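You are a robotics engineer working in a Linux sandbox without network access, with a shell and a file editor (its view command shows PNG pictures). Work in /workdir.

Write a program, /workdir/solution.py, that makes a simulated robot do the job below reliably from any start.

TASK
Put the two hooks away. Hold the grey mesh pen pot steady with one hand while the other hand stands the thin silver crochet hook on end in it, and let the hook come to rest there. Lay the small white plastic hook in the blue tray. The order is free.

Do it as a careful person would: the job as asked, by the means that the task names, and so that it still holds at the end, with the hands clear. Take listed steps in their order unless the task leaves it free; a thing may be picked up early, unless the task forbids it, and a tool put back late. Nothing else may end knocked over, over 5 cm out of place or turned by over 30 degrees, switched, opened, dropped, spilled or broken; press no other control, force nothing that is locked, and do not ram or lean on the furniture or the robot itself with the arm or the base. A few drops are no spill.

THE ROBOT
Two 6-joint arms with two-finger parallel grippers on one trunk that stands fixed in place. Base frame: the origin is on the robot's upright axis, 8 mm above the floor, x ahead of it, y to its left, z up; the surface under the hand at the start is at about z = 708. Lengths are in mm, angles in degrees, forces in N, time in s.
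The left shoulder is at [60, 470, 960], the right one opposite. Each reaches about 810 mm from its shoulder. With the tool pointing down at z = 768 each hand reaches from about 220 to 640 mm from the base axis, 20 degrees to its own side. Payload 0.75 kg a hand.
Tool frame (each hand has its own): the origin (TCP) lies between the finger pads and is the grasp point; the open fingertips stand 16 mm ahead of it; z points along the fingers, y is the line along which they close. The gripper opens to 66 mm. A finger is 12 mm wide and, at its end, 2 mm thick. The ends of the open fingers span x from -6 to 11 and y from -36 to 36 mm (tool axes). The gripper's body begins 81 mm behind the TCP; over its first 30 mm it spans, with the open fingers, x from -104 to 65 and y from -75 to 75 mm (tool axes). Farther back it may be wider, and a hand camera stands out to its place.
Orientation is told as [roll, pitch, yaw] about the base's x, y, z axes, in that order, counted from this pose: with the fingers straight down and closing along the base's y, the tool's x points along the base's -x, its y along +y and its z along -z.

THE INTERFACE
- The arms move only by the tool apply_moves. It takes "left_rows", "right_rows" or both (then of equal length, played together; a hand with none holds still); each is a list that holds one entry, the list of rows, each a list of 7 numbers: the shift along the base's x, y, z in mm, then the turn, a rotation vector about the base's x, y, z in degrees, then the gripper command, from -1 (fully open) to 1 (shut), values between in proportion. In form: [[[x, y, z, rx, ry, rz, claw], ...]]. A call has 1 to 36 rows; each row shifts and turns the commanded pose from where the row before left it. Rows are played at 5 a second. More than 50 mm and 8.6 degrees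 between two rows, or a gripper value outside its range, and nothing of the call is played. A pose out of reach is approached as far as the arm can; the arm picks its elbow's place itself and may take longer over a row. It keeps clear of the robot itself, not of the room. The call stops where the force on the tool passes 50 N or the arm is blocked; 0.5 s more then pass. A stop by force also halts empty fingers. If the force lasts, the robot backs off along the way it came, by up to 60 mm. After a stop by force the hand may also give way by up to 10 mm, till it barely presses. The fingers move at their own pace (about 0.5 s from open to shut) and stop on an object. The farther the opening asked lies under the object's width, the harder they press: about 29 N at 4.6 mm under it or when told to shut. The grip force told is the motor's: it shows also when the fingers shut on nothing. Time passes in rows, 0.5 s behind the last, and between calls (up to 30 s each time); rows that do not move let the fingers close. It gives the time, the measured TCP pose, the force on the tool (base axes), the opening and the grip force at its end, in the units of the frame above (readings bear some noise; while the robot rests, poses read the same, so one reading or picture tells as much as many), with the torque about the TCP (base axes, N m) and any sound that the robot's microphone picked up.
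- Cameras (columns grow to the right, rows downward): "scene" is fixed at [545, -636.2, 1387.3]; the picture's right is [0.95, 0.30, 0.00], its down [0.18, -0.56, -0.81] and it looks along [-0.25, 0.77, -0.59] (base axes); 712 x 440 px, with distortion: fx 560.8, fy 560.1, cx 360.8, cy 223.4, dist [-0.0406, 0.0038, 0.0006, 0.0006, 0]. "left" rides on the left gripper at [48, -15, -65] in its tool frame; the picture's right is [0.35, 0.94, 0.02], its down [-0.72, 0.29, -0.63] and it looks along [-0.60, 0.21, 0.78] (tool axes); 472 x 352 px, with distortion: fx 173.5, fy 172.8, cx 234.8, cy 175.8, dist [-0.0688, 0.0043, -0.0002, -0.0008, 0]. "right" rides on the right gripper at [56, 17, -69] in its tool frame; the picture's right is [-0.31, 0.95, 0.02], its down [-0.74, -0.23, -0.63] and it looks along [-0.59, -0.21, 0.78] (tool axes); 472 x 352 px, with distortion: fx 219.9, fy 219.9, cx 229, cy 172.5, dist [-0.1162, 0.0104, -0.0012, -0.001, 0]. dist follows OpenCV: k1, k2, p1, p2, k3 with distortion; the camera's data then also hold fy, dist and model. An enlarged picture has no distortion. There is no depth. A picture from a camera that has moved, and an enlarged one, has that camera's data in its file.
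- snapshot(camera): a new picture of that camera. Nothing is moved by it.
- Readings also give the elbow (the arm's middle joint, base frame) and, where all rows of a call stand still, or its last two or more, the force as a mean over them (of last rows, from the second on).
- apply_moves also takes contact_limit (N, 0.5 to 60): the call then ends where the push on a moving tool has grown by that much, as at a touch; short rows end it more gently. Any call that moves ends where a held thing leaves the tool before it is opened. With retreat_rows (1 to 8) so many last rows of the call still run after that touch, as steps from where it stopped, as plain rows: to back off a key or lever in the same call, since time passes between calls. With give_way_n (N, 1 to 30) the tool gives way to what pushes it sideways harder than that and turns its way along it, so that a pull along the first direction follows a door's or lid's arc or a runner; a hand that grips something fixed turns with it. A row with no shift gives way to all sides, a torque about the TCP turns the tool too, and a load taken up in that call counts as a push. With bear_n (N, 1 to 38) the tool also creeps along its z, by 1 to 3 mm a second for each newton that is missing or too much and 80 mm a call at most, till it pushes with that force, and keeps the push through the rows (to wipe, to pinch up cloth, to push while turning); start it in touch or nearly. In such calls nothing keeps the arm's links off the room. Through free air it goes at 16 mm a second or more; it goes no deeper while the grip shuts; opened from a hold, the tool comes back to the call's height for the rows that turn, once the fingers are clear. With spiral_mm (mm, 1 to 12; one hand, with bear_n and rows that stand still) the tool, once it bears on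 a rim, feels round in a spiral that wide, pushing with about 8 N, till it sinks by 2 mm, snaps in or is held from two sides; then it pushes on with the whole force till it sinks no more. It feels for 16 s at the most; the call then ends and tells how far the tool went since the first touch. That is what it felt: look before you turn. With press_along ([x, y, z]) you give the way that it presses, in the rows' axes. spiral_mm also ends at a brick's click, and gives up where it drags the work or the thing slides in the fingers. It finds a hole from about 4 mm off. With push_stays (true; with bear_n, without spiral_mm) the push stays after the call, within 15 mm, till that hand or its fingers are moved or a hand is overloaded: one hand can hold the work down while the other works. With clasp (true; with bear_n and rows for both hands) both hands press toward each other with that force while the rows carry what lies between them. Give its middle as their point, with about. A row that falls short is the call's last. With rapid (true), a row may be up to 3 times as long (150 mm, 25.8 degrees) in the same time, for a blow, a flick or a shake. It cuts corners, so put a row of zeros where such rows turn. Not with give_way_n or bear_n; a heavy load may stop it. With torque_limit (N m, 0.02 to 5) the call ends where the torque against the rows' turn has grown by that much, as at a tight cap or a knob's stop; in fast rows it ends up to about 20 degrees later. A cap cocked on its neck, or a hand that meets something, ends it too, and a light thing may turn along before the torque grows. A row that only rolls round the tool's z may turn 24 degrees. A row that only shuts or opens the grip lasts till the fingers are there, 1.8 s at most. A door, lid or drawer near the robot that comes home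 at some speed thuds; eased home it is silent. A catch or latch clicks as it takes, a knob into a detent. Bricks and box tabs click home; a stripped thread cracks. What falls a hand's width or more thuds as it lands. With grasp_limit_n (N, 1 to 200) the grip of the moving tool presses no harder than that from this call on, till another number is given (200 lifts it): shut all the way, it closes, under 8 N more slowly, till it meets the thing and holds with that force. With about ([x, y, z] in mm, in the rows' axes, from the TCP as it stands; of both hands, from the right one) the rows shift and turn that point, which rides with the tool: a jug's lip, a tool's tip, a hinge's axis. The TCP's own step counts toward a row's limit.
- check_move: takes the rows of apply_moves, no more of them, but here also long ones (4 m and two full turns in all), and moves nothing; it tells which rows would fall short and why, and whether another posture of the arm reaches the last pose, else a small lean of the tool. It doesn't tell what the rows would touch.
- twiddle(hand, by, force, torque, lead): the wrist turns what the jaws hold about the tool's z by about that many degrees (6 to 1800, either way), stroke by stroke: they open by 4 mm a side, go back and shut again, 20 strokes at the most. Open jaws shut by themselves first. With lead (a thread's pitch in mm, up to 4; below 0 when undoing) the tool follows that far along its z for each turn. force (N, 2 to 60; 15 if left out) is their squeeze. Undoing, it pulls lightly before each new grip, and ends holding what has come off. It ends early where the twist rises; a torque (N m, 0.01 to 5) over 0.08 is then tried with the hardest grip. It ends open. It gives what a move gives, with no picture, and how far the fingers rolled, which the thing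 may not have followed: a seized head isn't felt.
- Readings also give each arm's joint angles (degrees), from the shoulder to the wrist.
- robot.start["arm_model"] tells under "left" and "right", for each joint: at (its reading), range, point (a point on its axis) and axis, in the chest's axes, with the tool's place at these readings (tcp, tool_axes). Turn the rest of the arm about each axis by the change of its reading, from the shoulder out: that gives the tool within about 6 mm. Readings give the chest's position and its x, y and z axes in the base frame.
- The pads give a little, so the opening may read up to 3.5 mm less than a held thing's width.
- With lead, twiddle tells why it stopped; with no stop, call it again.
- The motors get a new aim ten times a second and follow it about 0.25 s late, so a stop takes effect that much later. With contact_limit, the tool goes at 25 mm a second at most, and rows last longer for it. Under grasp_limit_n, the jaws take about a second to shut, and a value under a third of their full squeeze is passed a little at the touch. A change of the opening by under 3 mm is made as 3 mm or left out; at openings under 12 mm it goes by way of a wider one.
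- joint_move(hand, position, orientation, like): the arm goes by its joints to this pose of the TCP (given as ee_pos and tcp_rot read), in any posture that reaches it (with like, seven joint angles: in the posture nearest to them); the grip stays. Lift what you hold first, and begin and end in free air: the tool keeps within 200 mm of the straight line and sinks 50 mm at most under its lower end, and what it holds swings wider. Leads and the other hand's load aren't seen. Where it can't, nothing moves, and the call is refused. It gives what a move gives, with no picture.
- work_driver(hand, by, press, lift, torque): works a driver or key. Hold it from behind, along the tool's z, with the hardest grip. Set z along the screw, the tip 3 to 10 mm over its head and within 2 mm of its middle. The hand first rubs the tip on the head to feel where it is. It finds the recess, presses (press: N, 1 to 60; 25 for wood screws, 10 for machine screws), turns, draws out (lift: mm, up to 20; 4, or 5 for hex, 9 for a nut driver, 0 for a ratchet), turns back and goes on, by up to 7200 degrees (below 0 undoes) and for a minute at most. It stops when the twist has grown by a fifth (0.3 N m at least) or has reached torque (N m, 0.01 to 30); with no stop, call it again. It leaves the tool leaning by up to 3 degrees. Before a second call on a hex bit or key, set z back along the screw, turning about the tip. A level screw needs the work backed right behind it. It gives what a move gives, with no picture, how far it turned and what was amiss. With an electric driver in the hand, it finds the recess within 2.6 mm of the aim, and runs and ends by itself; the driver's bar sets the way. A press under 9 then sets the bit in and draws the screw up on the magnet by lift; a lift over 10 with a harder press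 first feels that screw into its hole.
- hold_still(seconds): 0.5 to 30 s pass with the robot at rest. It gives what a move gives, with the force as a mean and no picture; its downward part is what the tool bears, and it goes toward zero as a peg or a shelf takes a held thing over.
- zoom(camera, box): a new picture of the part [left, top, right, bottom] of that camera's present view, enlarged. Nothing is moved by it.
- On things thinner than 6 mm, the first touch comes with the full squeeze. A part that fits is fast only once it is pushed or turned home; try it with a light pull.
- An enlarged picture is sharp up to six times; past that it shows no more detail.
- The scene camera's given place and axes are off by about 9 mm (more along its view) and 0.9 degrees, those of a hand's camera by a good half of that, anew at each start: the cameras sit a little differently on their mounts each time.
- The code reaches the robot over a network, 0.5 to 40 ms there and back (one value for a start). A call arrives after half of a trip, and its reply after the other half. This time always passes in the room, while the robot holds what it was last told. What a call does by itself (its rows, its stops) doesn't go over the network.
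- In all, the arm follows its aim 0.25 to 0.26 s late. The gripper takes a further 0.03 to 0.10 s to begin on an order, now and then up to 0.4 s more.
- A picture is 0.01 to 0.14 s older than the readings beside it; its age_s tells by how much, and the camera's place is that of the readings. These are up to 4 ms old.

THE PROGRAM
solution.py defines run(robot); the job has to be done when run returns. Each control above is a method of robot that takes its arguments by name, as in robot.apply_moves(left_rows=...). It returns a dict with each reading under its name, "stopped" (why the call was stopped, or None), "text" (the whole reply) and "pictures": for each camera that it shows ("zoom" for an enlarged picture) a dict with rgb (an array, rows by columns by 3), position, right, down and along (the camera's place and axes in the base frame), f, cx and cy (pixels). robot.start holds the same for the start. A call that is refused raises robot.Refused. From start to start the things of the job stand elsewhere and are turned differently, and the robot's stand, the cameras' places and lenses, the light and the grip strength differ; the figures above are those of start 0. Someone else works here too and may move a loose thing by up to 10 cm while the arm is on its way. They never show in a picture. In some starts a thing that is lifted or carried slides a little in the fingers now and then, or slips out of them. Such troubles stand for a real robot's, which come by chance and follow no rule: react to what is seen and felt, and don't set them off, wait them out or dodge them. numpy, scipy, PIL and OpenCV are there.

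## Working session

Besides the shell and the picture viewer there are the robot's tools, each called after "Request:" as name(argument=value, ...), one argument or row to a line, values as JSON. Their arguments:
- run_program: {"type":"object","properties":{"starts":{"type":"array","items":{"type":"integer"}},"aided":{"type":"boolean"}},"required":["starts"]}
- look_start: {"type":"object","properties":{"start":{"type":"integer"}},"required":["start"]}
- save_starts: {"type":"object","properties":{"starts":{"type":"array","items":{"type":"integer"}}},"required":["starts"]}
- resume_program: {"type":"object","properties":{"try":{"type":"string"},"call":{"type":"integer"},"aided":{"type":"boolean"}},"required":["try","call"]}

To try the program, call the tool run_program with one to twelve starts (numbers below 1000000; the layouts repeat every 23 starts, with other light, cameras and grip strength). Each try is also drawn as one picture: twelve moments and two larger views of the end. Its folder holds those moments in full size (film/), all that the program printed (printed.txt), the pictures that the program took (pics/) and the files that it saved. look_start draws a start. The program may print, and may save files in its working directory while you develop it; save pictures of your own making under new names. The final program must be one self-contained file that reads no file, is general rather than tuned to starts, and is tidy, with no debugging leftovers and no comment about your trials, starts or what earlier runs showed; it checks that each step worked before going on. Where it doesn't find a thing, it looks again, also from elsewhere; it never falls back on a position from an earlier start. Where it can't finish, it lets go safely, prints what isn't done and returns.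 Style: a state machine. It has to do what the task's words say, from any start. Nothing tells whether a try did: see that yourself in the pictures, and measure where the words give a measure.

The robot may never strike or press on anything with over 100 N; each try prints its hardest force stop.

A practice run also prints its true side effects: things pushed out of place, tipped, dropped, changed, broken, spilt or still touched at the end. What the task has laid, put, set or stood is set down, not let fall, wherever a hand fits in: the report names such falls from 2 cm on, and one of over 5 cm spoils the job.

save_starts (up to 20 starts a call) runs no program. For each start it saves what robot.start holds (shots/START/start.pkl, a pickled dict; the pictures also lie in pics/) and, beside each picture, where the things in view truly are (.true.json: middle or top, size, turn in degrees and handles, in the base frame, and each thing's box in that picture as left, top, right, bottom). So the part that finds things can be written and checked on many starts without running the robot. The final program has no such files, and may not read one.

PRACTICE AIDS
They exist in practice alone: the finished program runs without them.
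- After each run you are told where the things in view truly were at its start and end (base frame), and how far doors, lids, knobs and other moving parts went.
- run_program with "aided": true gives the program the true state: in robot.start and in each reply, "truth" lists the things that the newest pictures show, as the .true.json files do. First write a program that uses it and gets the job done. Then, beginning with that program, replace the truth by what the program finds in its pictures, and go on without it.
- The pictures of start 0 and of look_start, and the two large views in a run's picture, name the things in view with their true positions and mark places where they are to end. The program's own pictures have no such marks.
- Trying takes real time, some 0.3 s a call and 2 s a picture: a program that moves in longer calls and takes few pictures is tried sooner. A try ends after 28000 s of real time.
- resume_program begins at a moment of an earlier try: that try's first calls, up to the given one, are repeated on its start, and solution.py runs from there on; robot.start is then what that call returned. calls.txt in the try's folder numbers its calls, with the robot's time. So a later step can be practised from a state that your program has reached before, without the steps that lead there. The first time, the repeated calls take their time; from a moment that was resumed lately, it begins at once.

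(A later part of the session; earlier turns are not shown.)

```bash
cd /workdir/dev && cat collect.py util.py fake.py odd.py showlog.py t13.py t14.py; cd ..; python3 dev/summ.py; ls /workdir; ls /workdir/tries 2>/dev/null | tail -40
```

```text
def run(robot):
    link=Link(robot); cal=Calibration(robot.start); room=Room()
    arms={s:Arm(s,link,cal,room) for s in SHOULDER}; L,R=arms['left'],arms['right']; L.other=R; R.other=L
    eyes=Eyes(link,cal,arms)
    def thing(n,key='centre'):
        return [t for t in robot.start['truth'] if t['name']==n and key in t][0]
    T=np.array(thing('blue parts tray','top')['top'])-[0,0,3]
    v=eyes.first['scene']; cal.tray,o=search_tray(v)
    z=eyes.zoom('scene',cal.tray.hull_points(),1.5*DEG); t,o2=spot_tray(z,cal.tray,50); cal.add(z,o2); note('cal')
    for s in arms:
        v=cal.place(eyes.first[s]); t,o=search_tray(v)
        if t is not None and np.linalg.norm(t.place-cal.tray.place)<180: cal.add(v,o)
    def area():
        x,y=choices(np.arange(190,720,40),cal.tray.place[1]+np.arange(-480,481,40))
        P=np.column_stack([x,y,x*0+cal.tray.place[2]]); return P[(np.linalg.norm(P-cal.tray.place,axis=1)<490)&((np.linalg.norm((P-SHOULDER['left'])[:,:2],axis=1)<800))]
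    def ceil(): room.solids['unseen']=(lambda xy:230-xy[...,0],cal.tray.place[2]+245+(50 if len(cal.sightings)<2 else 0))
    ceil()
    def park(a): a.travel(parking_pose(a,eyes.sight_lines(area()[::3]),max(cal.tray.place[2]+200,960)))
    for a in (R,L): park(a)
    for a,n in((R,4),(L,5)):
        used=[inverse(a.side,*read_pose(robot.start,a.side))]
        for k in range(n):
            q=calibration_pose(a,cal.tray.place,used); used.append(q); a.travel(q); a.send(np.zeros((1,6)))
            v=eyes.zoom(a.side,cal.tray.hull_points(),(9 if k<2 else 5)*DEG); t,o=spot_tray(v,cal.tray,90); note('cal'); eyes.whole(a.side); note('fingers')
            if t is not None: pre=t.place-cal.tray.place; cal.add(v,o); ceil()
            say(a.side,q/DEG,(a.q-q)/DEG,None if t is None else (len(o),pre),cal.tray.place-T,round(cal.tray.length,1))
        park(a)
    say('errors',cal.errors/np.where(cal.SPREAD<1,DEG,1)); say([round(float(np.sqrt(np.mean(cal.tray.misfit(cal.place(v),o)[0]**2))),1) for v,o in cal.sightings])
    note('calib',errors=cal.errors,tray=cal.tray.values)
    v=eyes.panorama(area()); cv2.imwrite('pano.png',np.clip(v.rgb[...,::-1]*0.85,0,255).astype(np.uint8))
    note('pano',f=v.f,cx=v.centre[0],cy=v.centre[1],position=v.position,right=v.axes[:,0],down=v.axes[:,1],along=v.axes[:,2])
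    zt=cal.tray.place[2]
    for n,r in(('pen pot',70),('crochet hook',70),('white printed hook',40)):
        eyes.zoom('scene',cube(np.array(thing(n)['centre']),np.array([r,r,r if n=='pen pot' else 20]))); note('scene '+n)
    for n,a,dist in(('white printed hook',L,230),('crochet hook',L,260),('pen pot',R,300)):
        c=np.array(thing(n)['centre']); hd=bearing(c-SHOULDER[a.side])
        tilt,roll=choices(np.arange(0,50,10),np.array([0,30,-30,60,-60]))
        q=viewing_pose(a,c,tool_axes(hd,tilt*DEG,roll*DEG),np.full(len(tilt),dist))
        room.solids['unseen']=(lambda xy:230-xy[...,0],zt+110)
        for t in robot.start['truth']:
            if t['name']=='plate cleaner bottle': room.solids['bottle']=(disc_plan(np.array(t['centre']),60),zt+245)
        ok=(slack(q)>0)&(a.clearance(q)>15)
        if not ok.any(): continue
        a.travel(q[ok.argmax()]); a.send(np.zeros((1,6)))
        eyes.zoom(a.side,cube(c,np.array([75,75,60 if n=='pen pot' else 15])*(0.6 if 'white' in n else 1))); note('hand '+n)
        eyes.whole(a.side); note('wide '+n)
        if n=='crochet hook': park(a)
import sys,json,pickle,glob,time,os
sys.path.insert(0,'/workdir/dev')
from core import *
from mont import mont
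np.set_printoptions(precision=1,suppress=True,linewidth=200)
def shot(s):
    d=pickle.load(open(f'/workdir/shots/{s}/start.pkl','rb')); T=[]
    for c in ['scene','left','right']: T+=json.load(open(f'/workdir/shots/{s}/pics/000_{c}.true.json'))['things']
    d['truth']=T; return d
def thing(r,n,key='centre'):
    for t in r.get('truth') or []:
        if t['name']==n and key in t: return t
def bgr(v): return np.clip(v.rgb[...,::-1],0,255).astype(np.uint8).copy()
def load(d):
    return pickle.load(open(d+'/log.pkl','rb'))
def view_of(d,log,i,cal=None):
    n,k,r=log[i]; c=list(r['pictures'])[0]
    f=[f for f in sorted(glob.glob(d+'/pics/*.png')) if '/000_' not in f][sum(len(e[2].get('pictures',{})) for e in log[1:i])]; assert f.endswith(c+'.png'),f
    v=View(k['camera'],dict(r['pictures'][c],rgb=cv2.imread(f)[...,::-1]))
    return cal.place(v) if cal else v
def start_of(d,log):
    r=log[0][2]
    return dict(r,pictures={c:dict(p,rgb=cv2.imread(f'{d}/pics/000_{c}.png')[...,::-1]) for c,p in r['pictures'].items()})
RUNS=['007_start6','008_start12','008_start14','008_start17','009_start0','009_start18']+['010_start%d'%s for s in(3,4,7,10,11,16)]
class Run:
    def __init__(s,name):
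        s.name=name; s.d='/workdir/runs/'+name; s.n=int(name.split('start')[1]); s.log,s.notes=load(s.d); s.start=start_of(s.d,s.log)
        s.cal=Calibration(s.start); s.truth={'truth':[t for e in s.log for t in e[2].get('truth') or []]+shot(s.n%23)['truth']}
        for i,t,k in s.notes:
            if t=='calib':
                if len(k['errors'])==36: s.cal.residuals(np.r_[k['errors'],k['tray']])
                elif os.path.exists(s.d+'/cal.npy'): s.cal.residuals(np.load(s.d+'/cal.npy'))
                else:
                    c=s.cal; c.errors[:30]=k['errors']; c.tray=Tray(k['tray'])
                    for v in s.views('cal')+[c.place(View(x,s.start['pictures'][x])) for x in SHOULDER]:
                        t,o=spot_tray(v,c.tray,90)
                        if t is not None: c.sightings.append((v,o))
                    c.add(*c.sightings.pop()); np.save(s.d+'/cal.npy',np.r_[c.errors,c.tray.values])
    def views(s,tag,cam=None): return [view_of(s.d,s.log,i,s.cal) for i,t,k in s.notes if t==tag and cam in(None,s.log[i][1]['camera'])]
    def pano(s):
        k=[k for i,t,k in s.notes if t=='pano'][0]; v=View('scene',dict(k,rgb=cv2.imread(s.d+'/pano.png')[...,::-1]/0.85))
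        v.as_told=View('scene',s.start['pictures']['scene']).as_told; return s.cal.place(v)
    def thing(s,n,key='centre'): return thing(s.truth,n,key)
def crop(im,c,r,out):
    return cv2.warpAffine(im,np.array([[out/2/r,0,out/2-c[0]*out/2/r],[0,out/2/r,out/2-c[1]*out/2/r]]),(out,out),flags=cv2.INTER_CUBIC)
KINDS={'pen pot':Pot,'crochet hook':CrochetHook,'white printed hook':WhiteHook}
def true_thing(r,n):
    t=r.thing(n); H=r.thing('pen pot')['size'][2]
    return KINDS[n].resting(np.array([*t['centre'][:2],t['foot_top_z'][0]]),turn('z',(t['yaw']+120*(n=='crochet hook'))*DEG),H)
def draw(v,ths,rad,out=260):
    c=v.project(ths[0].centre); R=rad*v.pixels_per_mm(ths[0].centre); im=crop(bgr(v),c,R,out)
    for th,col in zip(ths,[(0,0,255),(0,255,0),(255,0,0)]):
        for p in (v.project(th.placed(th.local_outline(v)[0]))-c)*out/2/R+out/2: cv2.circle(im,tuple(np.round(p*8).astype(int)),8,col,-1,cv2.LINE_AA,3)
    return im
from util import *
import types
def world(n,rng=None):
    st=shot(n); T=st['truth']+(shot(n+23)['truth'] if n<17 else []); r=types.SimpleNamespace(thing=lambda k,key='centre':thing({'truth':T},k,key))
    Calibration.add_fingers=lambda s,v:None
    link=types.SimpleNamespace(reading=st); cal=Calibration(st); room=Room()
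    L,R=[Arm(s,link,cal,room) for s in SHOULDER]; L.other=R; R.other=L
    pot,rod,hook=[true_thing(r,k) for k in KINDS]; zt=pot.bottom
    t=r.thing('blue parts tray','top'); tray=cal.tray=Tray([*t['top'][:2],zt,(t['yaw']+90)*DEG,t['size'][1]/.888,0,0]); room.lay_table(tray)
    for k,m in(('plate cleaner bottle',20),('insert press',20),('press plug',20)):
        t=r.thing(k)
        if t: room.solids[k]=(box_plan(np.array(t['centre']),t['yaw']*DEG,np.array(t['size'][:2])/2+m),zt+(80 if 'plug' in k else 245))
    if rng:
        for th in(pot,rod,hook):
            c0,a0=th.centre,th.axes
            while True:
                th.centre=c0+[*rng.uniform(-35,35,2),0]; th.axes=turn('z',rng.uniform(0,7))@a0
                if room.clearance(th.balls(),('table','deck'))>6 and th.centre[0]>225: break
            room.put(th)
    for th in(pot,rod,hook): room.put(th)
    return L,R,tray,pot,rod,hook
def desc(a,p): return f'{p.cost:.1f} tilt{np.degrees(np.arccos(-p.axes[2,2])):.0f} q{np.round(a.joints(p.tcp,p.axes)/DEG).astype(int)[2:]}'
if __name__=='__main__':
  for n in range(int(sys.argv[1]),23,2):
    L,R,tray,pot,rod,hook=world(n,np.random.default_rng([n,int(sys.argv[2])]) if len(sys.argv)>2 else None); t0=time.time(); s=f'{n}'
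    try:
        g=plan_white_hook(L,hook,tray).best('white'); s+=f' W {g.cost:.1f} gap{g.gap:.0f}'; del L.room.solids[hook.NAME]
        h=plan_hold(R,rod,pot).best('hold'); s+=' |H '+desc(R,h)
        o=R.balls(R.joints(h.tcp,h.axes),5.)[None]; G,c=plan_rod(L,rod,pot,o); g=G[c[0].argmin()]; held=rod.within(g.tcp,g.axes); s+=' |G '+desc(L,g)+f' {free_end(held)[1]}'
        S=standing_poses(L,held,pot).ranked(40); S.cost+=crowding(L,S,held,o)[0]; p=S.best('s'); s+=' |S '+desc(L,p)+f' gap{ball_gap(p.balls(L),o[0]):.0f}'
    except Setback as e: s+=' '+str(e)
    print(s,f'{time.time()-t0:.0f}s',flush=True)
from util import *
import re
for d in sys.argv[1:]:
    log,notes=load(d)
    for i,(n,k,r) in enumerate(log):
        if n in('apply_moves','check_move','hold_still'):
            x=[l for l in r.get('text',r.get('refused','')).split('\n') if not re.match(r'(time|left_|right_|chest|(left|right) joints allow)',l)]
            if x: print(d[5:],i,n,' | '.join(x)[:330])
import sys; sys.path.insert(0,'dev')
from kin import *
np.set_printoptions(precision=1,suppress=True,linewidth=200)
L=pickle.load(open(sys.argv[1]+'/log.pkl','rb'))
for tag,r,x in L[1:]:
    if 'h' in x and tag in sys.argv[2:]:
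        h=x['h']; p,R=pose(r,h); pf,Rf=fk(h,joints(r,h))
        print(tag,h[0],r['time'],p,'err',p-x['cmd'][0],Rot.from_matrix(R@x['cmd'][1].T).as_rotvec(degrees=True),'F',np.array(r[h+'_force']),'fk',pf-p,r['stopped'] or '')
from util import *
def area(tray,step):
    x,y=choices(np.arange(190,720,step),tray.place[1]+np.arange(-480,481,step))
    P=np.column_stack([x,y,x*0+tray.place[2]]); return P[(np.linalg.norm(P-tray.place,axis=1)<490)&((np.linalg.norm((P-SHOULDER['left'])[:,:2],axis=1)<800))]
ims=[];labs=[]
for name in RUNS[int(sys.argv[1])::2]:
    r=Run(name); t0=time.time(); e=Edges(r.pano()); P=area(r.cal.tray,3.); s=f'{r.n} {e.view.size} {time.time()-t0:.0f}s'
    for n,K in KINDS.items():
        t0=time.time(); t=true_thing(r,n)
        F=K.search(e,P,np.arange(82,118,4)) if K is Pot else K.search(e,P,[H],grow=False)
        if K is Pot: H=F[0].size; s+=f' H{H/t.size:.3f}'
        good=[f for f in F if np.linalg.norm(f.centre-t.centre)<20]; bad=[f for f in F if np.linalg.norm(f.centre-t.centre)>60]
        for f in good[:1]+bad[:1]:
            ims.append(np.vstack([draw(e.view,[f],45 if K is WhiteHook else 85,130),cv2.cvtColor(crop((e.marked*255).astype(np.uint8),e.view.project(f.centre),(45 if K is WhiteHook else 85)*e.view.pixels_per_mm(f.centre),130),8)])); labs.append(f'{r.n} {f.score:.2f}')
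        s+=f' | {(good[0].centre-t.centre)[:2] if good else None} {good[0].score if good else 0:.2f} vs {bad[0].score if bad else 0:.2f} {time.time()-t0:.0f}s'
    print(s,flush=True)
mont(ims,f'../tmp/b{sys.argv[1]}.png',12,1,labs)
from util import *
for n,K in KINDS.items():
  s=n[:6]
  for name in RUNS[int(sys.argv[1])::2]:
    r=Run(name); t=true_thing(r,n); s+=f' |{r.n}:'
    for v in r.views('scene '+n)+r.views('hand '+n):
        e=Edges(v); x,y=choices(np.arange(-30,31,3.),np.arange(-30,31,3.))
        f=K.search(e,np.column_stack([x+t.centre[0],y+t.centre[1],x*0+r.cal.tray.place[2]]),[t.size],grow=False)[0]
        s+=f' {f.score:.2f}/{np.linalg.norm((f.centre-t.centre)[:2]):.0f}'+('!' if f.axes[:,0]@t.axes[:,0]<.99 and K is not Pot else '')
  print(s)
0 L [347.6, 233.5, 1038.4] R [279.7, -75.7, 1061.2] cam [ 545.  -636.2 1387.3] [-0.2457  0.7694 -0.5896] [(561, (440, 712)), (220, (352, 472)), (174, (352, 472))] [-0.0, -0.0, 960.0]
     pen pot              [298.0, -66.0, 758.0] [82.0, 82.0, 100.0] -126.0 0 [708.0, 808.0] slr
     crochet hook         [622.0, 141.0, 710.0] [66.0, 112.0, 5.0] -93.0 0 [708.0, 713.0] slr
     white printed hook   [523.0, 181.0, 723.0] [46.0, 16.0, 31.0] 51.0 0 [708.0, 738.0] slr
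     blue parts tray      [450.0, 10.0, 720.0] [113.0, 87.0, 24.0] -114.0 0 [708.0, 732.0] slr
1 L [388.5, 330.9, 1060.4] R [351.5, -45.5, 1027.7] cam [ 802.1  153.9 1667.5] [-0.5748 -0.0072 -0.8183] [(584, (440, 712)), (162, (352, 472)), (150, (352, 472))] [0.0, -0.0, 959.9]
     pen pot              [465.0, -125.0, 857.0] [90.0, 90.0, 110.0] -134.0 0 [803.0, 912.0] slr
     crochet hook         [370.0, 457.0, 806.0] [72.0, 123.0, 6.0] -132.0 0 [803.0, 808.0] slr
     white printed hook   [319.0, 211.0, 819.0] [50.0, 18.0, 34.0] 62.0 0 [803.0, 836.0] slr
     blue parts tray      [442.0, 162.0, 817.0] [131.0, 101.0, 28.0] -3.0 0 [803.0, 831.0] slr
2 L [352.9, 308.7, 1109.0] R [290.1, 8.4, 1040.0] cam [ 911.4  510.9 1411.1] [-0.6877 -0.4143 -0.5962] [(464, (440, 712)), (155, (352, 472)), (152, (352, 472))] [-0.2, 0.2, 960.0]
     pen pot              [410.0, -107.0, 869.0] [87.0, 87.0, 106.0] 72.0 0 [816.0, 922.0] slr
     crochet hook         [437.0, 358.0, 819.0] [70.0, 119.0, 6.0] 151.0 0 [816.0, 822.0] slr
     white printed hook   [332.0, 411.0, 832.0] [49.0, 17.0, 32.0] -8.0 0 [816.0, 848.0] slr
     blue parts tray      [406.0, 129.0, 830.0] [133.0, 103.0, 29.0] -1.0 0 [816.0, 845.0] slr
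3 L [293.1, 198.5, 1123.1] R [351.2, -46.0, 1030.6] cam [ 958.4 -142.6 1398.2] [-0.7876  0.2902 -0.5435] [(561, (440, 712)), (162, (352, 472)), (160, (352, 472))] [-0.0, 0.1, 959.9]
     pen pot              [369.0, -120.0, 873.0] [90.0, 90.0, 110.0] 8.0 0 [818.0, 928.0] slr
     crochet hook         [350.0, 376.0, 821.0] [72.0, 123.0, 6.0] -61.0 0 [818.0, 824.0] slr
     white printed hook   [337.0, 157.0, 835.0] [51.0, 18.0, 34.0] 132.0 0 [818.0, 852.0] slr
     blue parts tray      [475.0, 144.0, 833.0] [131.0, 101.0, 28.0] -75.0 2 [818.0, 849.0] slr
4 L [323.6, 477.9, 1004.1] R [287.5, 30.8, 963.7] cam [ 709.2  832.3 1316.7] [-0.4452 -0.6844 -0.5774] [(439, (440, 712)), (181, (352, 472)), (175, (352, 472))] [0.2, -0.0, 959.8]
     pen pot              [411.0, 42.0, 771.0] [72.0, 72.0, 89.0] -34.0 0 [727.0, 815.0] slr
     crochet hook         [399.0, 481.0, 729.0] [58.0, 99.0, 5.0] 38.0 0 [727.0, 731.0] slr
     white printed hook   [296.0, 427.0, 740.0] [41.0, 14.0, 27.0] 151.0 0 [727.0, 754.0] slr
     blue parts tray      [444.0, 221.0, 739.0] [116.0, 89.0, 25.0] 5.0 0 [727.0, 752.0] slr
5 L [343.2, 365.0, 1103.9] R [395.5, -470.7, 1036.6] cam [ 890.7 -538.1 1548.1] [-0.5793  0.5812 -0.5715] [(601, (440, 712)), (168, (352, 472)), (162, (352, 472))] [-0.1, -0.1, 960.1]
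     pen pot              [361.0, -43.0, 833.0] [77.0, 77.0, 94.0] 125.0 0 [786.0, 880.0] slr
     crochet hook         [353.0, 443.0, 789.0] [62.0, 105.0, 5.0] -8.0 0 [786.0, 791.0] slr
     white printed hook   [345.0, 318.0, 801.0] [43.0, 15.0, 29.0] -120.0 0 [786.0, 815.0] slr
< truncated lines 206-241 >
...7.0] -7.0 0 [730.0, 757.0] slr
13 L [357.3, 312.7, 1087.8] R [350.7, -45.2, 997.0] cam [1032.5 -317.3 1663.6] [-0.6392  0.4027 -0.6552] [(584, (440, 712)), (154, (352, 472)), (177, (352, 472))] [-0.2, -0.2, 960.1]
     pen pot              [474.0, -14.0, 862.0] [87.0, 87.0, 107.0] 85.0 0 [808.0, 915.0] slr
     crochet hook         [350.0, 365.0, 811.0] [70.0, 119.0, 6.0] 139.0 0 [808.0, 814.0] slr
     white printed hook   [266.0, 181.0, 825.0] [49.0, 17.0, 33.0] -23.0 0 [808.0, 841.0] slr
     blue parts tray      [417.0, 186.0, 822.0] [132.0, 101.0, 28.0] -102.0 0 [808.0, 837.0] slr
14 L [315.6, 345.0, 1070.7] R [353.5, -3.5, 992.6] cam [ 688.8 -274.7 1553.2] [-0.4381  0.4886 -0.7545] [(549, (440, 712)), (169, (352, 472)), (180, (352, 472))] [-0.1, -0.0, 960.1]
     pen pot              [462.0, -26.0, 856.0] [83.0, 83.0, 101.0] 111.0 0 [805.0, 906.0] slr
     crochet hook         [432.0, 442.0, 808.0] [67.0, 113.0, 5.0] -107.0 0 [805.0, 811.0] slr
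     white printed hook   [342.0, 319.0, 821.0] [47.0, 17.0, 31.0] -178.0 0 [805.0, 836.0] slr
     blue parts tray      [520.0, 177.0, 820.0] [134.0, 103.0, 29.0] 110.0 0 [805.0, 834.0] slr
15 L [326.3, 475.7, 1027.2] R [286.4, 43.5, 973.9] cam [ 792.8 -102.7 1390.2] [-0.6479  0.3495 -0.6768] [(584, (440, 712)), (198, (352, 472)), (189, (352, 472))] [-0.1, -0.0, 959.8]
     pen pot              [396.0, 74.0, 777.0] [79.0, 79.0, 97.0] 70.0 0 [729.0, 826.0] slr
     crochet hook         [324.0, 347.0, 731.0] [64.0, 108.0, 5.0] -81.0 0 [729.0, 734.0] slr
     white printed hook   [321.0, 238.0, 744.0] [45.0, 16.0, 30.0] -17.0 0 [729.0, 759.0] slr
     blue parts tray      [423.0, 244.0, 743.0] [118.0, 91.0, 25.0] -11.0 1 [729.0, 757.0] slr
16 L [295.4, 416.8, 1102.7] R [286.3, 40.6, 977.0] cam [ 765.   210.9 1522.9] [-0.6394 -0.0204 -0.7686] [(572, (440, 712)), (155, (352, 472)), (186, (352, 472))] [-0.1, 0.0, 960.0]
     pen pot              [356.0, 51.0, 780.0] [82.0, 82.0, 100.0] -81.0 0 [730.0, 830.0] slr
     crochet hook         [314.0, 427.0, 732.0] [66.0, 112.0, 5.0] -177.0 0 [730.0, 735.0] slr
     white printed hook   [225.0, 303.0, 745.0] [46.0, 16.0, 31.0] 92.0 0 [730.0, 760.0] slr
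     blue parts tray      [362.0, 259.0, 743.0] [119.0, 92.0, 26.0] -89.0 0 [730.0, 755.0] slr
17 L [305.8, 458.5, 1121.3] R [289.4, 7.5, 989.2] cam [-211.6  307.  1619.3] [ 0.6177 -0.1672 -0.7685] [(561, (440, 712)), (165, (352, 472)), (171, (352, 472))] [0.0, 0.2, 959.9]
     pen pot              [363.0, 46.0, 852.0] [83.0, 83.0, 102.0] 148.0 0 [802.0, 903.0] slr
     crochet hook         [387.0, 438.0, 804.0] [67.0, 114.0, 5.0] -101.0 0 [802.0, 807.0] slr
     white printed hook   [265.0, 363.0, 817.0] [47.0, 17.0, 31.0] 99.0 0 [802.0, 833.0] slr
     blue parts tray      [407.0, 254.0, 816.0] [132.0, 101.0, 28.0] -127.0 0 [802.0, 830.0] slr
18 L [308.4, 346.9, 1076.0] R [395.4, -470.6, 1036.0] cam [ 915.9 -420.5 1452.4] [-0.7273  0.3937 -0.5622] [(580, (440, 712)), (158, (352, 472)), (157, (352, 472))] [0.2, -0.1, 960.1]
     pen pot              [241.0, 41.0, 769.0] [72.0, 72.0, 89.0] 117.0 0 [725.0, 813.0] slr
     crochet hook         [377.0, 397.0, 727.0] [58.0, 99.0, 5.0] 85.0 0 [725.0, 729.0] slr
     white printed hook   [372.0, 279.0, 738.0] [41.0, 14.0, 27.0] -165.0 0 [725.0, 752.0] slr
     blue parts tray MISSING
19 L [318.3, 317.4, 1019.6] R [353.9, 7.6, 979.0] cam [ 925.7  194.6 1449.2] [-0.772  -0.0383 -0.6345] [(542, (440, 712)), (163, (352, 472)), (170, (352, 472))] [0.2, -0.0, 959.8]
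     pen pot              [282.0, -87.0, 784.0] [78.0, 78.0, 95.0] -130.0 0 [736.0, 831.0] slr
     crochet hook         [374.0, 400.0, 739.0] [63.0, 106.0, 5.0] 135.0 0 [736.0, 741.0] slr
     white printed hook   [304.0, 221.0, 751.0] [44.0, 16.0, 29.0] 89.0 0 [736.0, 765.0] slr
     blue parts tray      [384.0, 144.0, 749.0] [118.0, 91.0, 26.0] -5.0 0 [736.0, 762.0] slr
20 L [353.2, 348.1, 1131.1] R [289.9, 2.7, 1030.2] cam [ 839.4 -138.1 1553.7] [-0.627   0.3116 -0.714 ] [(561, (440, 712)), (179, (352, 472)), (188, (352, 472))] [-0.2, 0.0, 960.0]
     pen pot              [393.0, -62.0, 834.0] [78.0, 78.0, 95.0] 159.0 0 [786.0, 881.0] slr
     crochet hook         [397.0, 460.0, 789.0] [63.0, 107.0, 5.0] 25.0 0 [786.0, 791.0] slr
     white printed hook   [264.0, 276.0, 801.0] [44.0, 16.0, 29.0] 130.0 0 [786.0, 815.0] slr
     blue parts tray      [430.0, 213.0, 800.0] [132.0, 101.0, 28.0] -99.0 0 [786.0, 814.0] slr
21 L [296.3, 295.3, 1174.8] R [289.2, -26.5, 1056.0] cam [ 736.7 -135.4 1720.3] [-0.4141  0.3653 -0.8337] [(572, (440, 712)), (155, (352, 472)), (180, (352, 472))] [0.1, 0.1, 959.9]
     pen pot              [371.0, -77.0, 858.0] [81.0, 81.0, 100.0] 178.0 0 [808.0, 908.0] slr
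     crochet hook         [466.0, 459.0, 811.0] [66.0, 111.0, 5.0] -34.0 0 [808.0, 813.0] slr
     white printed hook   [412.0, 346.0, 823.0] [46.0, 16.0, 31.0] -162.0 0 [808.0, 839.0] slr
     blue parts tray      [356.0, 139.0, 823.0] [139.0, 107.0, 30.0] -23.0 0 [808.0, 838.0] slr
22 L [385.9, 410.3, 1107.6] R [289.3, 29.0, 1005.6] cam [ 855.2    1.8 1527.2] [-0.5488  0.4013 -0.7333] [(554, (440, 712)), (147, (352, 472)), (164, (352, 472))] [-0.0, -0.0, 960.0]
     pen pot              [626.0, 269.0, 866.0] [84.0, 84.0, 104.0] 75.0 0 [814.0, 918.0] slr
     crochet hook         [403.0, 573.0, 817.0] [68.0, 116.0, 5.0] -2.0 0 [814.0, 820.0] slr
     white printed hook   [355.0, 481.0, 830.0] [48.0, 17.0, 32.0] -153.0 0 [814.0, 846.0] slr
     blue parts tray      [541.0, 416.0, 828.0] [129.0, 99.0, 28.0] 11.0 0 [814.0, 842.0] slr
23 L [395.8, 225.7, 1007.6] R [343.6, -82.8, 980.4] cam [ 865.1  523.6 1376.5] [-0.543  -0.5566 -0.6288] [(466, (440, 712)), (155, (352, 472)), (175, (352, 472))] [-0.0, 0.0, 960.0]
     pen pot              [298.0, -66.0, 758.0] [82.0, 82.0, 100.0] -126.0 0 [708.0, 808.0] slr
     crochet hook         [622.0, 141.0, 710.0] [66.0, 112.0, 5.0] -93.0 0 [708.0, 713.0] slr
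     white printed hook   [523.0, 180.0, 723.0] [46.0, 16.0, 31.0] 51.0 0 [708.0, 738.0] slr
     blue parts tray      [450.0, 9.0, 720.0] [113.0, 87.0, 24.0] -114.0 0 [708.0, 732.0] slr
24 L [337.0, 248.8, 1070.3] R [289.2, -26.8, 1050.3] cam [ 839.9 -160.6 1554.2] [-0.5979  0.3008 -0.743 ] [(532, (440, 712)), (261, (352, 472)), (217, (352, 472))] [-0.1, 0.0, 960.1]
     pen pot              [465.0, -125.0, 857.0] [90.0, 90.0, 110.0] -134.0 0 [803.0, 912.0] slr
     crochet hook         [370.0, 457.0, 806.0] [72.0, 123.0, 6.0] -132.0 0 [803.0, 808.0] slr
     white printed hook   [319.0, 211.0, 819.0] [50.0, 18.0, 34.0] 62.0 0 [803.0, 836.0] slr
     blue parts tray      [442.0, 162.0, 817.0] [131.0, 101.0, 28.0] -3.0 0 [803.0, 831.0] slr
25 L [358.1, 354.6, 1096.6] R [289.5, -17.7, 1062.1] cam [ 673.9 -402.7 1517.1] [-0.4708  0.5651 -0.6775] [(520, (440, 712)), (158, (352, 472)), (169, (352, 472))] [0.0, 0.1, 960.1]
     pen pot              [410.0, -107.0, 869.0] [87.0, 87.0, 106.0] 72.0 0 [816.0, 922.0] slr
     crochet hook         [437.0, 358.0, 819.0] [70.0, 119.0, 6.0] 151.0 0 [816.0, 822.0] slr
     white printed hook   [332.0, 411.0, 832.0] [49.0, 17.0, 32.0] -8.0 0 [816.0, 848.0] slr
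     blue parts tray      [406.0, 129.0, 830.0] [133.0, 103.0, 29.0] -1.0 0 [816.0, 845.0] slr
26 L [342.6, 239.3, 1085.1] R [340.5, -95.6, 1006.2] cam [ 617.7 -233.5 1647.5] [-0.4433  0.3634 -0.8194] [(559, (440, 712)), (161, (352, 472)), (168, (352, 472))] [-0.2, -0.1, 960.1]
     pen pot              [369.0, -120.0, 873.0] [90.0, 90.0, 110.0] 8.0 0 [818.0, 928.0] slr
     crochet hook         [350.0, 376.0, 821.0] [72.0, 123.0, 6.0] -61.0 0 [818.0, 824.0] slr
     white printed hook   [337.0, 157.0, 835.0] [51.0, 18.0, 34.0] 132.0 0 [818.0, 852.0] slr
     blue parts tray      [475.0, 144.0, 833.0] [131.0, 101.0, 28.0] -75.0 2 [818.0, 849.0] slr
27 L [348.6, 389.3, 1040.3] R [395.0, -470.0, 1036.0] cam [-419.6  297.1 1568.8] [ 0.7299 -0.2176 -0.6481] [(566, (440, 712)), (181, (352, 472)), (174, (352, 472))] [-0.2, 0.1, 960.1]
     pen pot              [411.0, 42.0, 771.0] [72.0, 72.0, 89.0] -34.0 0 [727.0, 815.0] slr
     crochet hook         [399.0, 481.0, 729.0] [58.0, 99.0, 5.0] 38.0 0 [727.0, 731.0] slr
     white printed hook   [296.0, 427.0, 740.0] [41.0, 14.0, 27.0] 151.0 0 [727.0, 754.0] slr
     blue parts tray      [444.0, 221.0, 739.0] [116.0, 89.0, 25.0] 5.0 0 [727.0, 752.0] slr
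28 L [380.0, 394.1, 1089.8] R [290.1, -1.7, 1051.4] cam [1286.4 -131.9 1599.5] [-0.8028  0.2278 -0.551 ] [(566, (440, 712)), (166, (352, 472)), (164, (352, 472))] [-0.0, 0.1, 959.8]
     pen pot              [361.0, -43.0, 833.0] [77.0, 77.0, 94.0] 125.0 0 [786.0, 880.0] slr
     crochet hook         [353.0, 443.0, 789.0] [62.0, 105.0, 5.0] -8.0 0 [786.0, 791.0] slr
     white printed hook   [345.0, 318.0, 801.0] [43.0, 15.0, 29.0] -120.0 0 [786.0, 815.0] slr
     blue parts tray      [456.0, 209.0, 800.0] [125.0, 96.0, 27.0] 21.0 0 [786.0, 813.0] slr
29 L [356.9, 421.2, 1033.0] R [403.1, -589.2, 998.0] cam [ 962.  -165.8 1700.1] [-0.6857  0.0727 -0.7243] [(488, (440, 712)), (182, (352, 472)), (180, (352, 472))] [-0.0, -0.1, 960.0]
     pen pot              [426.0, -48.0, 873.0] [84.0, 84.0, 103.0] -71.0 0 [822.0, 925.0] slr
     crochet hook         [330.0, 404.0, 824.0] [68.0, 116.0, 5.0] -88.0 0 [822.0, 827.0] slr
     white printed hook   [312.0, 327.0, 838.0] [47.0, 17.0, 32.0] 65.0 0 [822.0, 853.0] slr
     blue parts tray MISSING
30 L [261.8, 125.2, 1121.7] R [281.2, -71.0, 1069.1] cam [ 834.1 -390.7 1415.8] [-0.5959  0.5436 -0.5911] [(572, (440, 712)), (149, (352, 472)), (216, (352, 472))] [-0.0, 0.1, 960.0]
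     pen pot              [459.0, -111.0, 870.0] [80.0, 80.0, 98.0] -10.0 0 [821.0, 919.0] slr
     crochet hook         [494.0, 269.0, 824.0] [64.0, 109.0, 5.0] -2.0 0 [821.0, 827.0] slr
     white printed hook   [403.0, 166.0, 836.0] [45.0, 16.0, 30.0] -56.0 0 [821.0, 851.0] slr
     blue parts tray      [486.0, 67.0, 836.0] [135.0, 104.0, 29.0] 109.0 0 [821.0, 850.0] slr
31 L [349.0, 401.8, 978.0] R [290.0, -13.4, 1045.6] cam [ 825.7   52.7 1433.9] [-0.6866  0.1153 -0.7179] [(584, (440, 712)), (145, (352, 472)), (178, (352, 472))] [-0.1, 0.1, 960.1]
     pen pot              [381.0, -21.0, 748.0] [71.0, 71.0, 86.0] -178.0 0 [705.0, 791.0] slr
     crochet hook         [284.0, 408.0, 707.0] [57.0, 97.0, 5.0] 137.0 0 [705.0, 710.0] slr
     white printed hook   [350.0, 293.0, 718.0] [40.0, 14.0, 26.0] 174.0 0 [705.0, 731.0] slr
     blue parts tray      [379.0, 173.0, 718.0] [118.0, 91.0, 25.0] 107.0 0 [705.0, 730.0] slr
32 L [341.2, 243.4, 1071.8] R [288.7, -23.0, 1035.4] cam [ 413.1 -364.8 1681.2] [-0.1782  0.4982 -0.8485] [(454, (440, 712)), (162, (352, 472)), (166, (352, 472))] [-0.0, 0.1, 959.9]
     pen pot              [427.0, -145.0, 838.0] [78.0, 78.0, 95.0] -172.0 0 [791.0, 886.0] slr
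     crochet hook         [387.0, 428.0, 794.0] [63.0, 106.0, 5.0] -132.0 0 [791.0, 796.0] slr
     white printed hook   [333.0, 278.0, 806.0] [44.0, 16.0, 29.0] 138.0 0 [791.0, 820.0] slr
     blue parts tray      [333.0, 71.0, 805.0] [128.0, 99.0, 28.0] 12.0 0 [791.0, 819.0] slr
33 L [276.2, 222.9, 1163.5] R [288.3, -32.8, 1047.7] cam [ 709.8  696.2 1519.3] [-0.4205 -0.5976 -0.6827] [(412, (440, 712)), (163, (352, 472)), (167, (352, 472))] [-0.0, -0.1, 959.8]
     pen pot              [357.0, -121.0, 850.0] [78.0, 78.0, 95.0] 108.0 0 [802.0, 898.0] slr
     crochet hook         [499.0, 369.0, 805.0] [63.0, 107.0, 5.0] -137.0 0 [802.0, 807.0] slr
     white printed hook   [424.0, 240.0, 817.0] [44.0, 16.0, 29.0] -19.0 0 [802.0, 832.0] slr
     blue parts tray      [454.0, 97.0, 816.0] [128.0, 98.0, 28.0] 117.0 0 [802.0, 830.0] slr
34 L [345.6, 236.4, 1091.9] R [282.6, -65.5, 1086.1] cam [ 927.7  154.2 1531.6] [-0.6661 -0.0243 -0.7455] [(561, (440, 712)), (151, (352, 472)), (176, (352, 472))] [-0.1, -0.1, 960.0]
     pen pot              [501.0, 23.0, 833.0] [79.0, 79.0, 97.0] -105.0 0 [785.0, 881.0] slr
     crochet hook         [520.0, 278.0, 787.0] [64.0, 108.0, 5.0] -150.0 0 [785.0, 790.0] slr
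     white printed hook   [405.0, 188.0, 799.0] [44.0, 16.0, 30.0] -31.0 0 [785.0, 814.0] slr
     blue parts tray      [525.0, 125.0, 798.0] [127.0, 97.0, 27.0] -7.0 0 [785.0, 812.0] slr
35 L [333.5, 371.0, 1021.3] R [287.0, 30.1, 917.3] cam [ 770.3  205.1 1508.2] [-0.6459 -0.0271 -0.763 ] [(553, (440, 712)), (162, (352, 472)), (155, (352, 472))] [0.0, 0.1, 960.0]
     pen pot              [271.0, -46.0, 781.0] [82.0, 82.0, 101.0] 92.0 0 [730.0, 831.0] slr
     crochet hook         [316.0, 422.0, 733.0] [66.0, 113.0, 5.0] 169.0 0 [730.0, 736.0] slr
     white printed hook   [228.0, 166.0, 746.0] [46.0, 16.0, 31.0] -62.0 0 [730.0, 761.0] slr
     blue parts tray      [367.0, 265.0, 744.0] [125.0, 96.0, 27.0] -7.0 0 [730.0, 757.0] slr
36 L [418.8, 423.8, 1100.6] R [353.8, -7.4, 996.2] cam [ 825.6  -48.6 1486.8] [-0.643   0.2763 -0.7143] [(501, (440, 712)), (160, (352, 472)), (190, (352, 472))] [-0.1, -0.1, 959.9]
     pen pot              [474.0, -14.0, 862.0] [87.0, 87.0, 107.0] 85.0 0 [808.0, 915.0] slr
     crochet hook         [350.0, 365.0, 811.0] [70.0, 119.0, 6.0] 139.0 0 [808.0, 814.0] slr
     white printed hook   [266.0, 181.0, 825.0] [49.0, 17.0, 33.0] -23.0 0 [808.0, 841.0] slr
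     blue parts tray      [417.0, 186.0, 822.0] [132.0, 101.0, 28.0] -102.0 0 [808.0, 837.0] slr
37 L [365.7, 392.7, 1096.7] R [289.0, -18.9, 1051.2] cam [ 803.8 -160.8 1553.7] [-0.5666  0.3643 -0.7391] [(569, (440, 712)), (156, (352, 472)), (174, (352, 472))] [-0.0, 0.0, 959.8]
     pen pot              [462.0, -25.0, 856.0] [83.0, 83.0, 101.0] 111.0 0 [805.0, 906.0] slr
     crochet hook         [432.0, 442.0, 808.0] [67.0, 113.0, 5.0] -107.0 0 [805.0, 811.0] slr
     white printed hook   [342.0, 319.0, 821.0] [47.0, 17.0, 31.0] -178.0 0 [805.0, 836.0] slr
     blue parts tray      [520.0, 177.0, 820.0] [134.0, 103.0, 29.0] 110.0 0 [805.0, 834.0] slr
38 L [347.9, 394.4, 1080.9] R [354.2, -1.4, 974.1] cam [-302.5  378.1 1814.9] [ 0.5698 -0.2046 -0.7959] [(578, (440, 712)), (186, (352, 472)), (180, (352, 472))] [-0.0, 0.1, 960.0]
     pen pot              [396.0, 75.0, 777.0] [79.0, 79.0, 97.0] 70.0 0 [729.0, 826.0] slr
     crochet hook         [324.0, 347.0, 731.0] [64.0, 108.0, 5.0] -81.0 0 [729.0, 734.0] slr
     white printed hook   [321.0, 238.0, 744.0] [45.0, 16.0, 30.0] -17.0 0 [729.0, 759.0] slr
     blue parts tray      [423.0, 244.0, 743.0] [118.0, 91.0, 25.0] -11.0 1 [729.0, 757.0] slr
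39 L [348.1, 461.5, 1013.1] R [394.9, -471.1, 1035.4] cam [ 888.9 -247.3 1567. ] [-0.6972  0.2268 -0.68  ] [(485, (440, 712)), (166, (352, 472)), (169, (352, 472))] [0.0, -0.1, 960.1]
     pen pot              [356.0, 51.0, 780.0] [82.0, 82.0, 100.0] -81.0 0 [730.0, 830.0] slr
     crochet hook         [314.0, 427.0, 732.0] [66.0, 112.0, 5.0] -177.0 0 [730.0, 735.0] slr
     white printed hook   [225.0, 304.0, 745.0] [46.0, 16.0, 31.0] 92.0 0 [730.0, 760.0] slr
     blue parts tray MISSING
dev
pics
runs
shots
solution.py
start0
tmp
```

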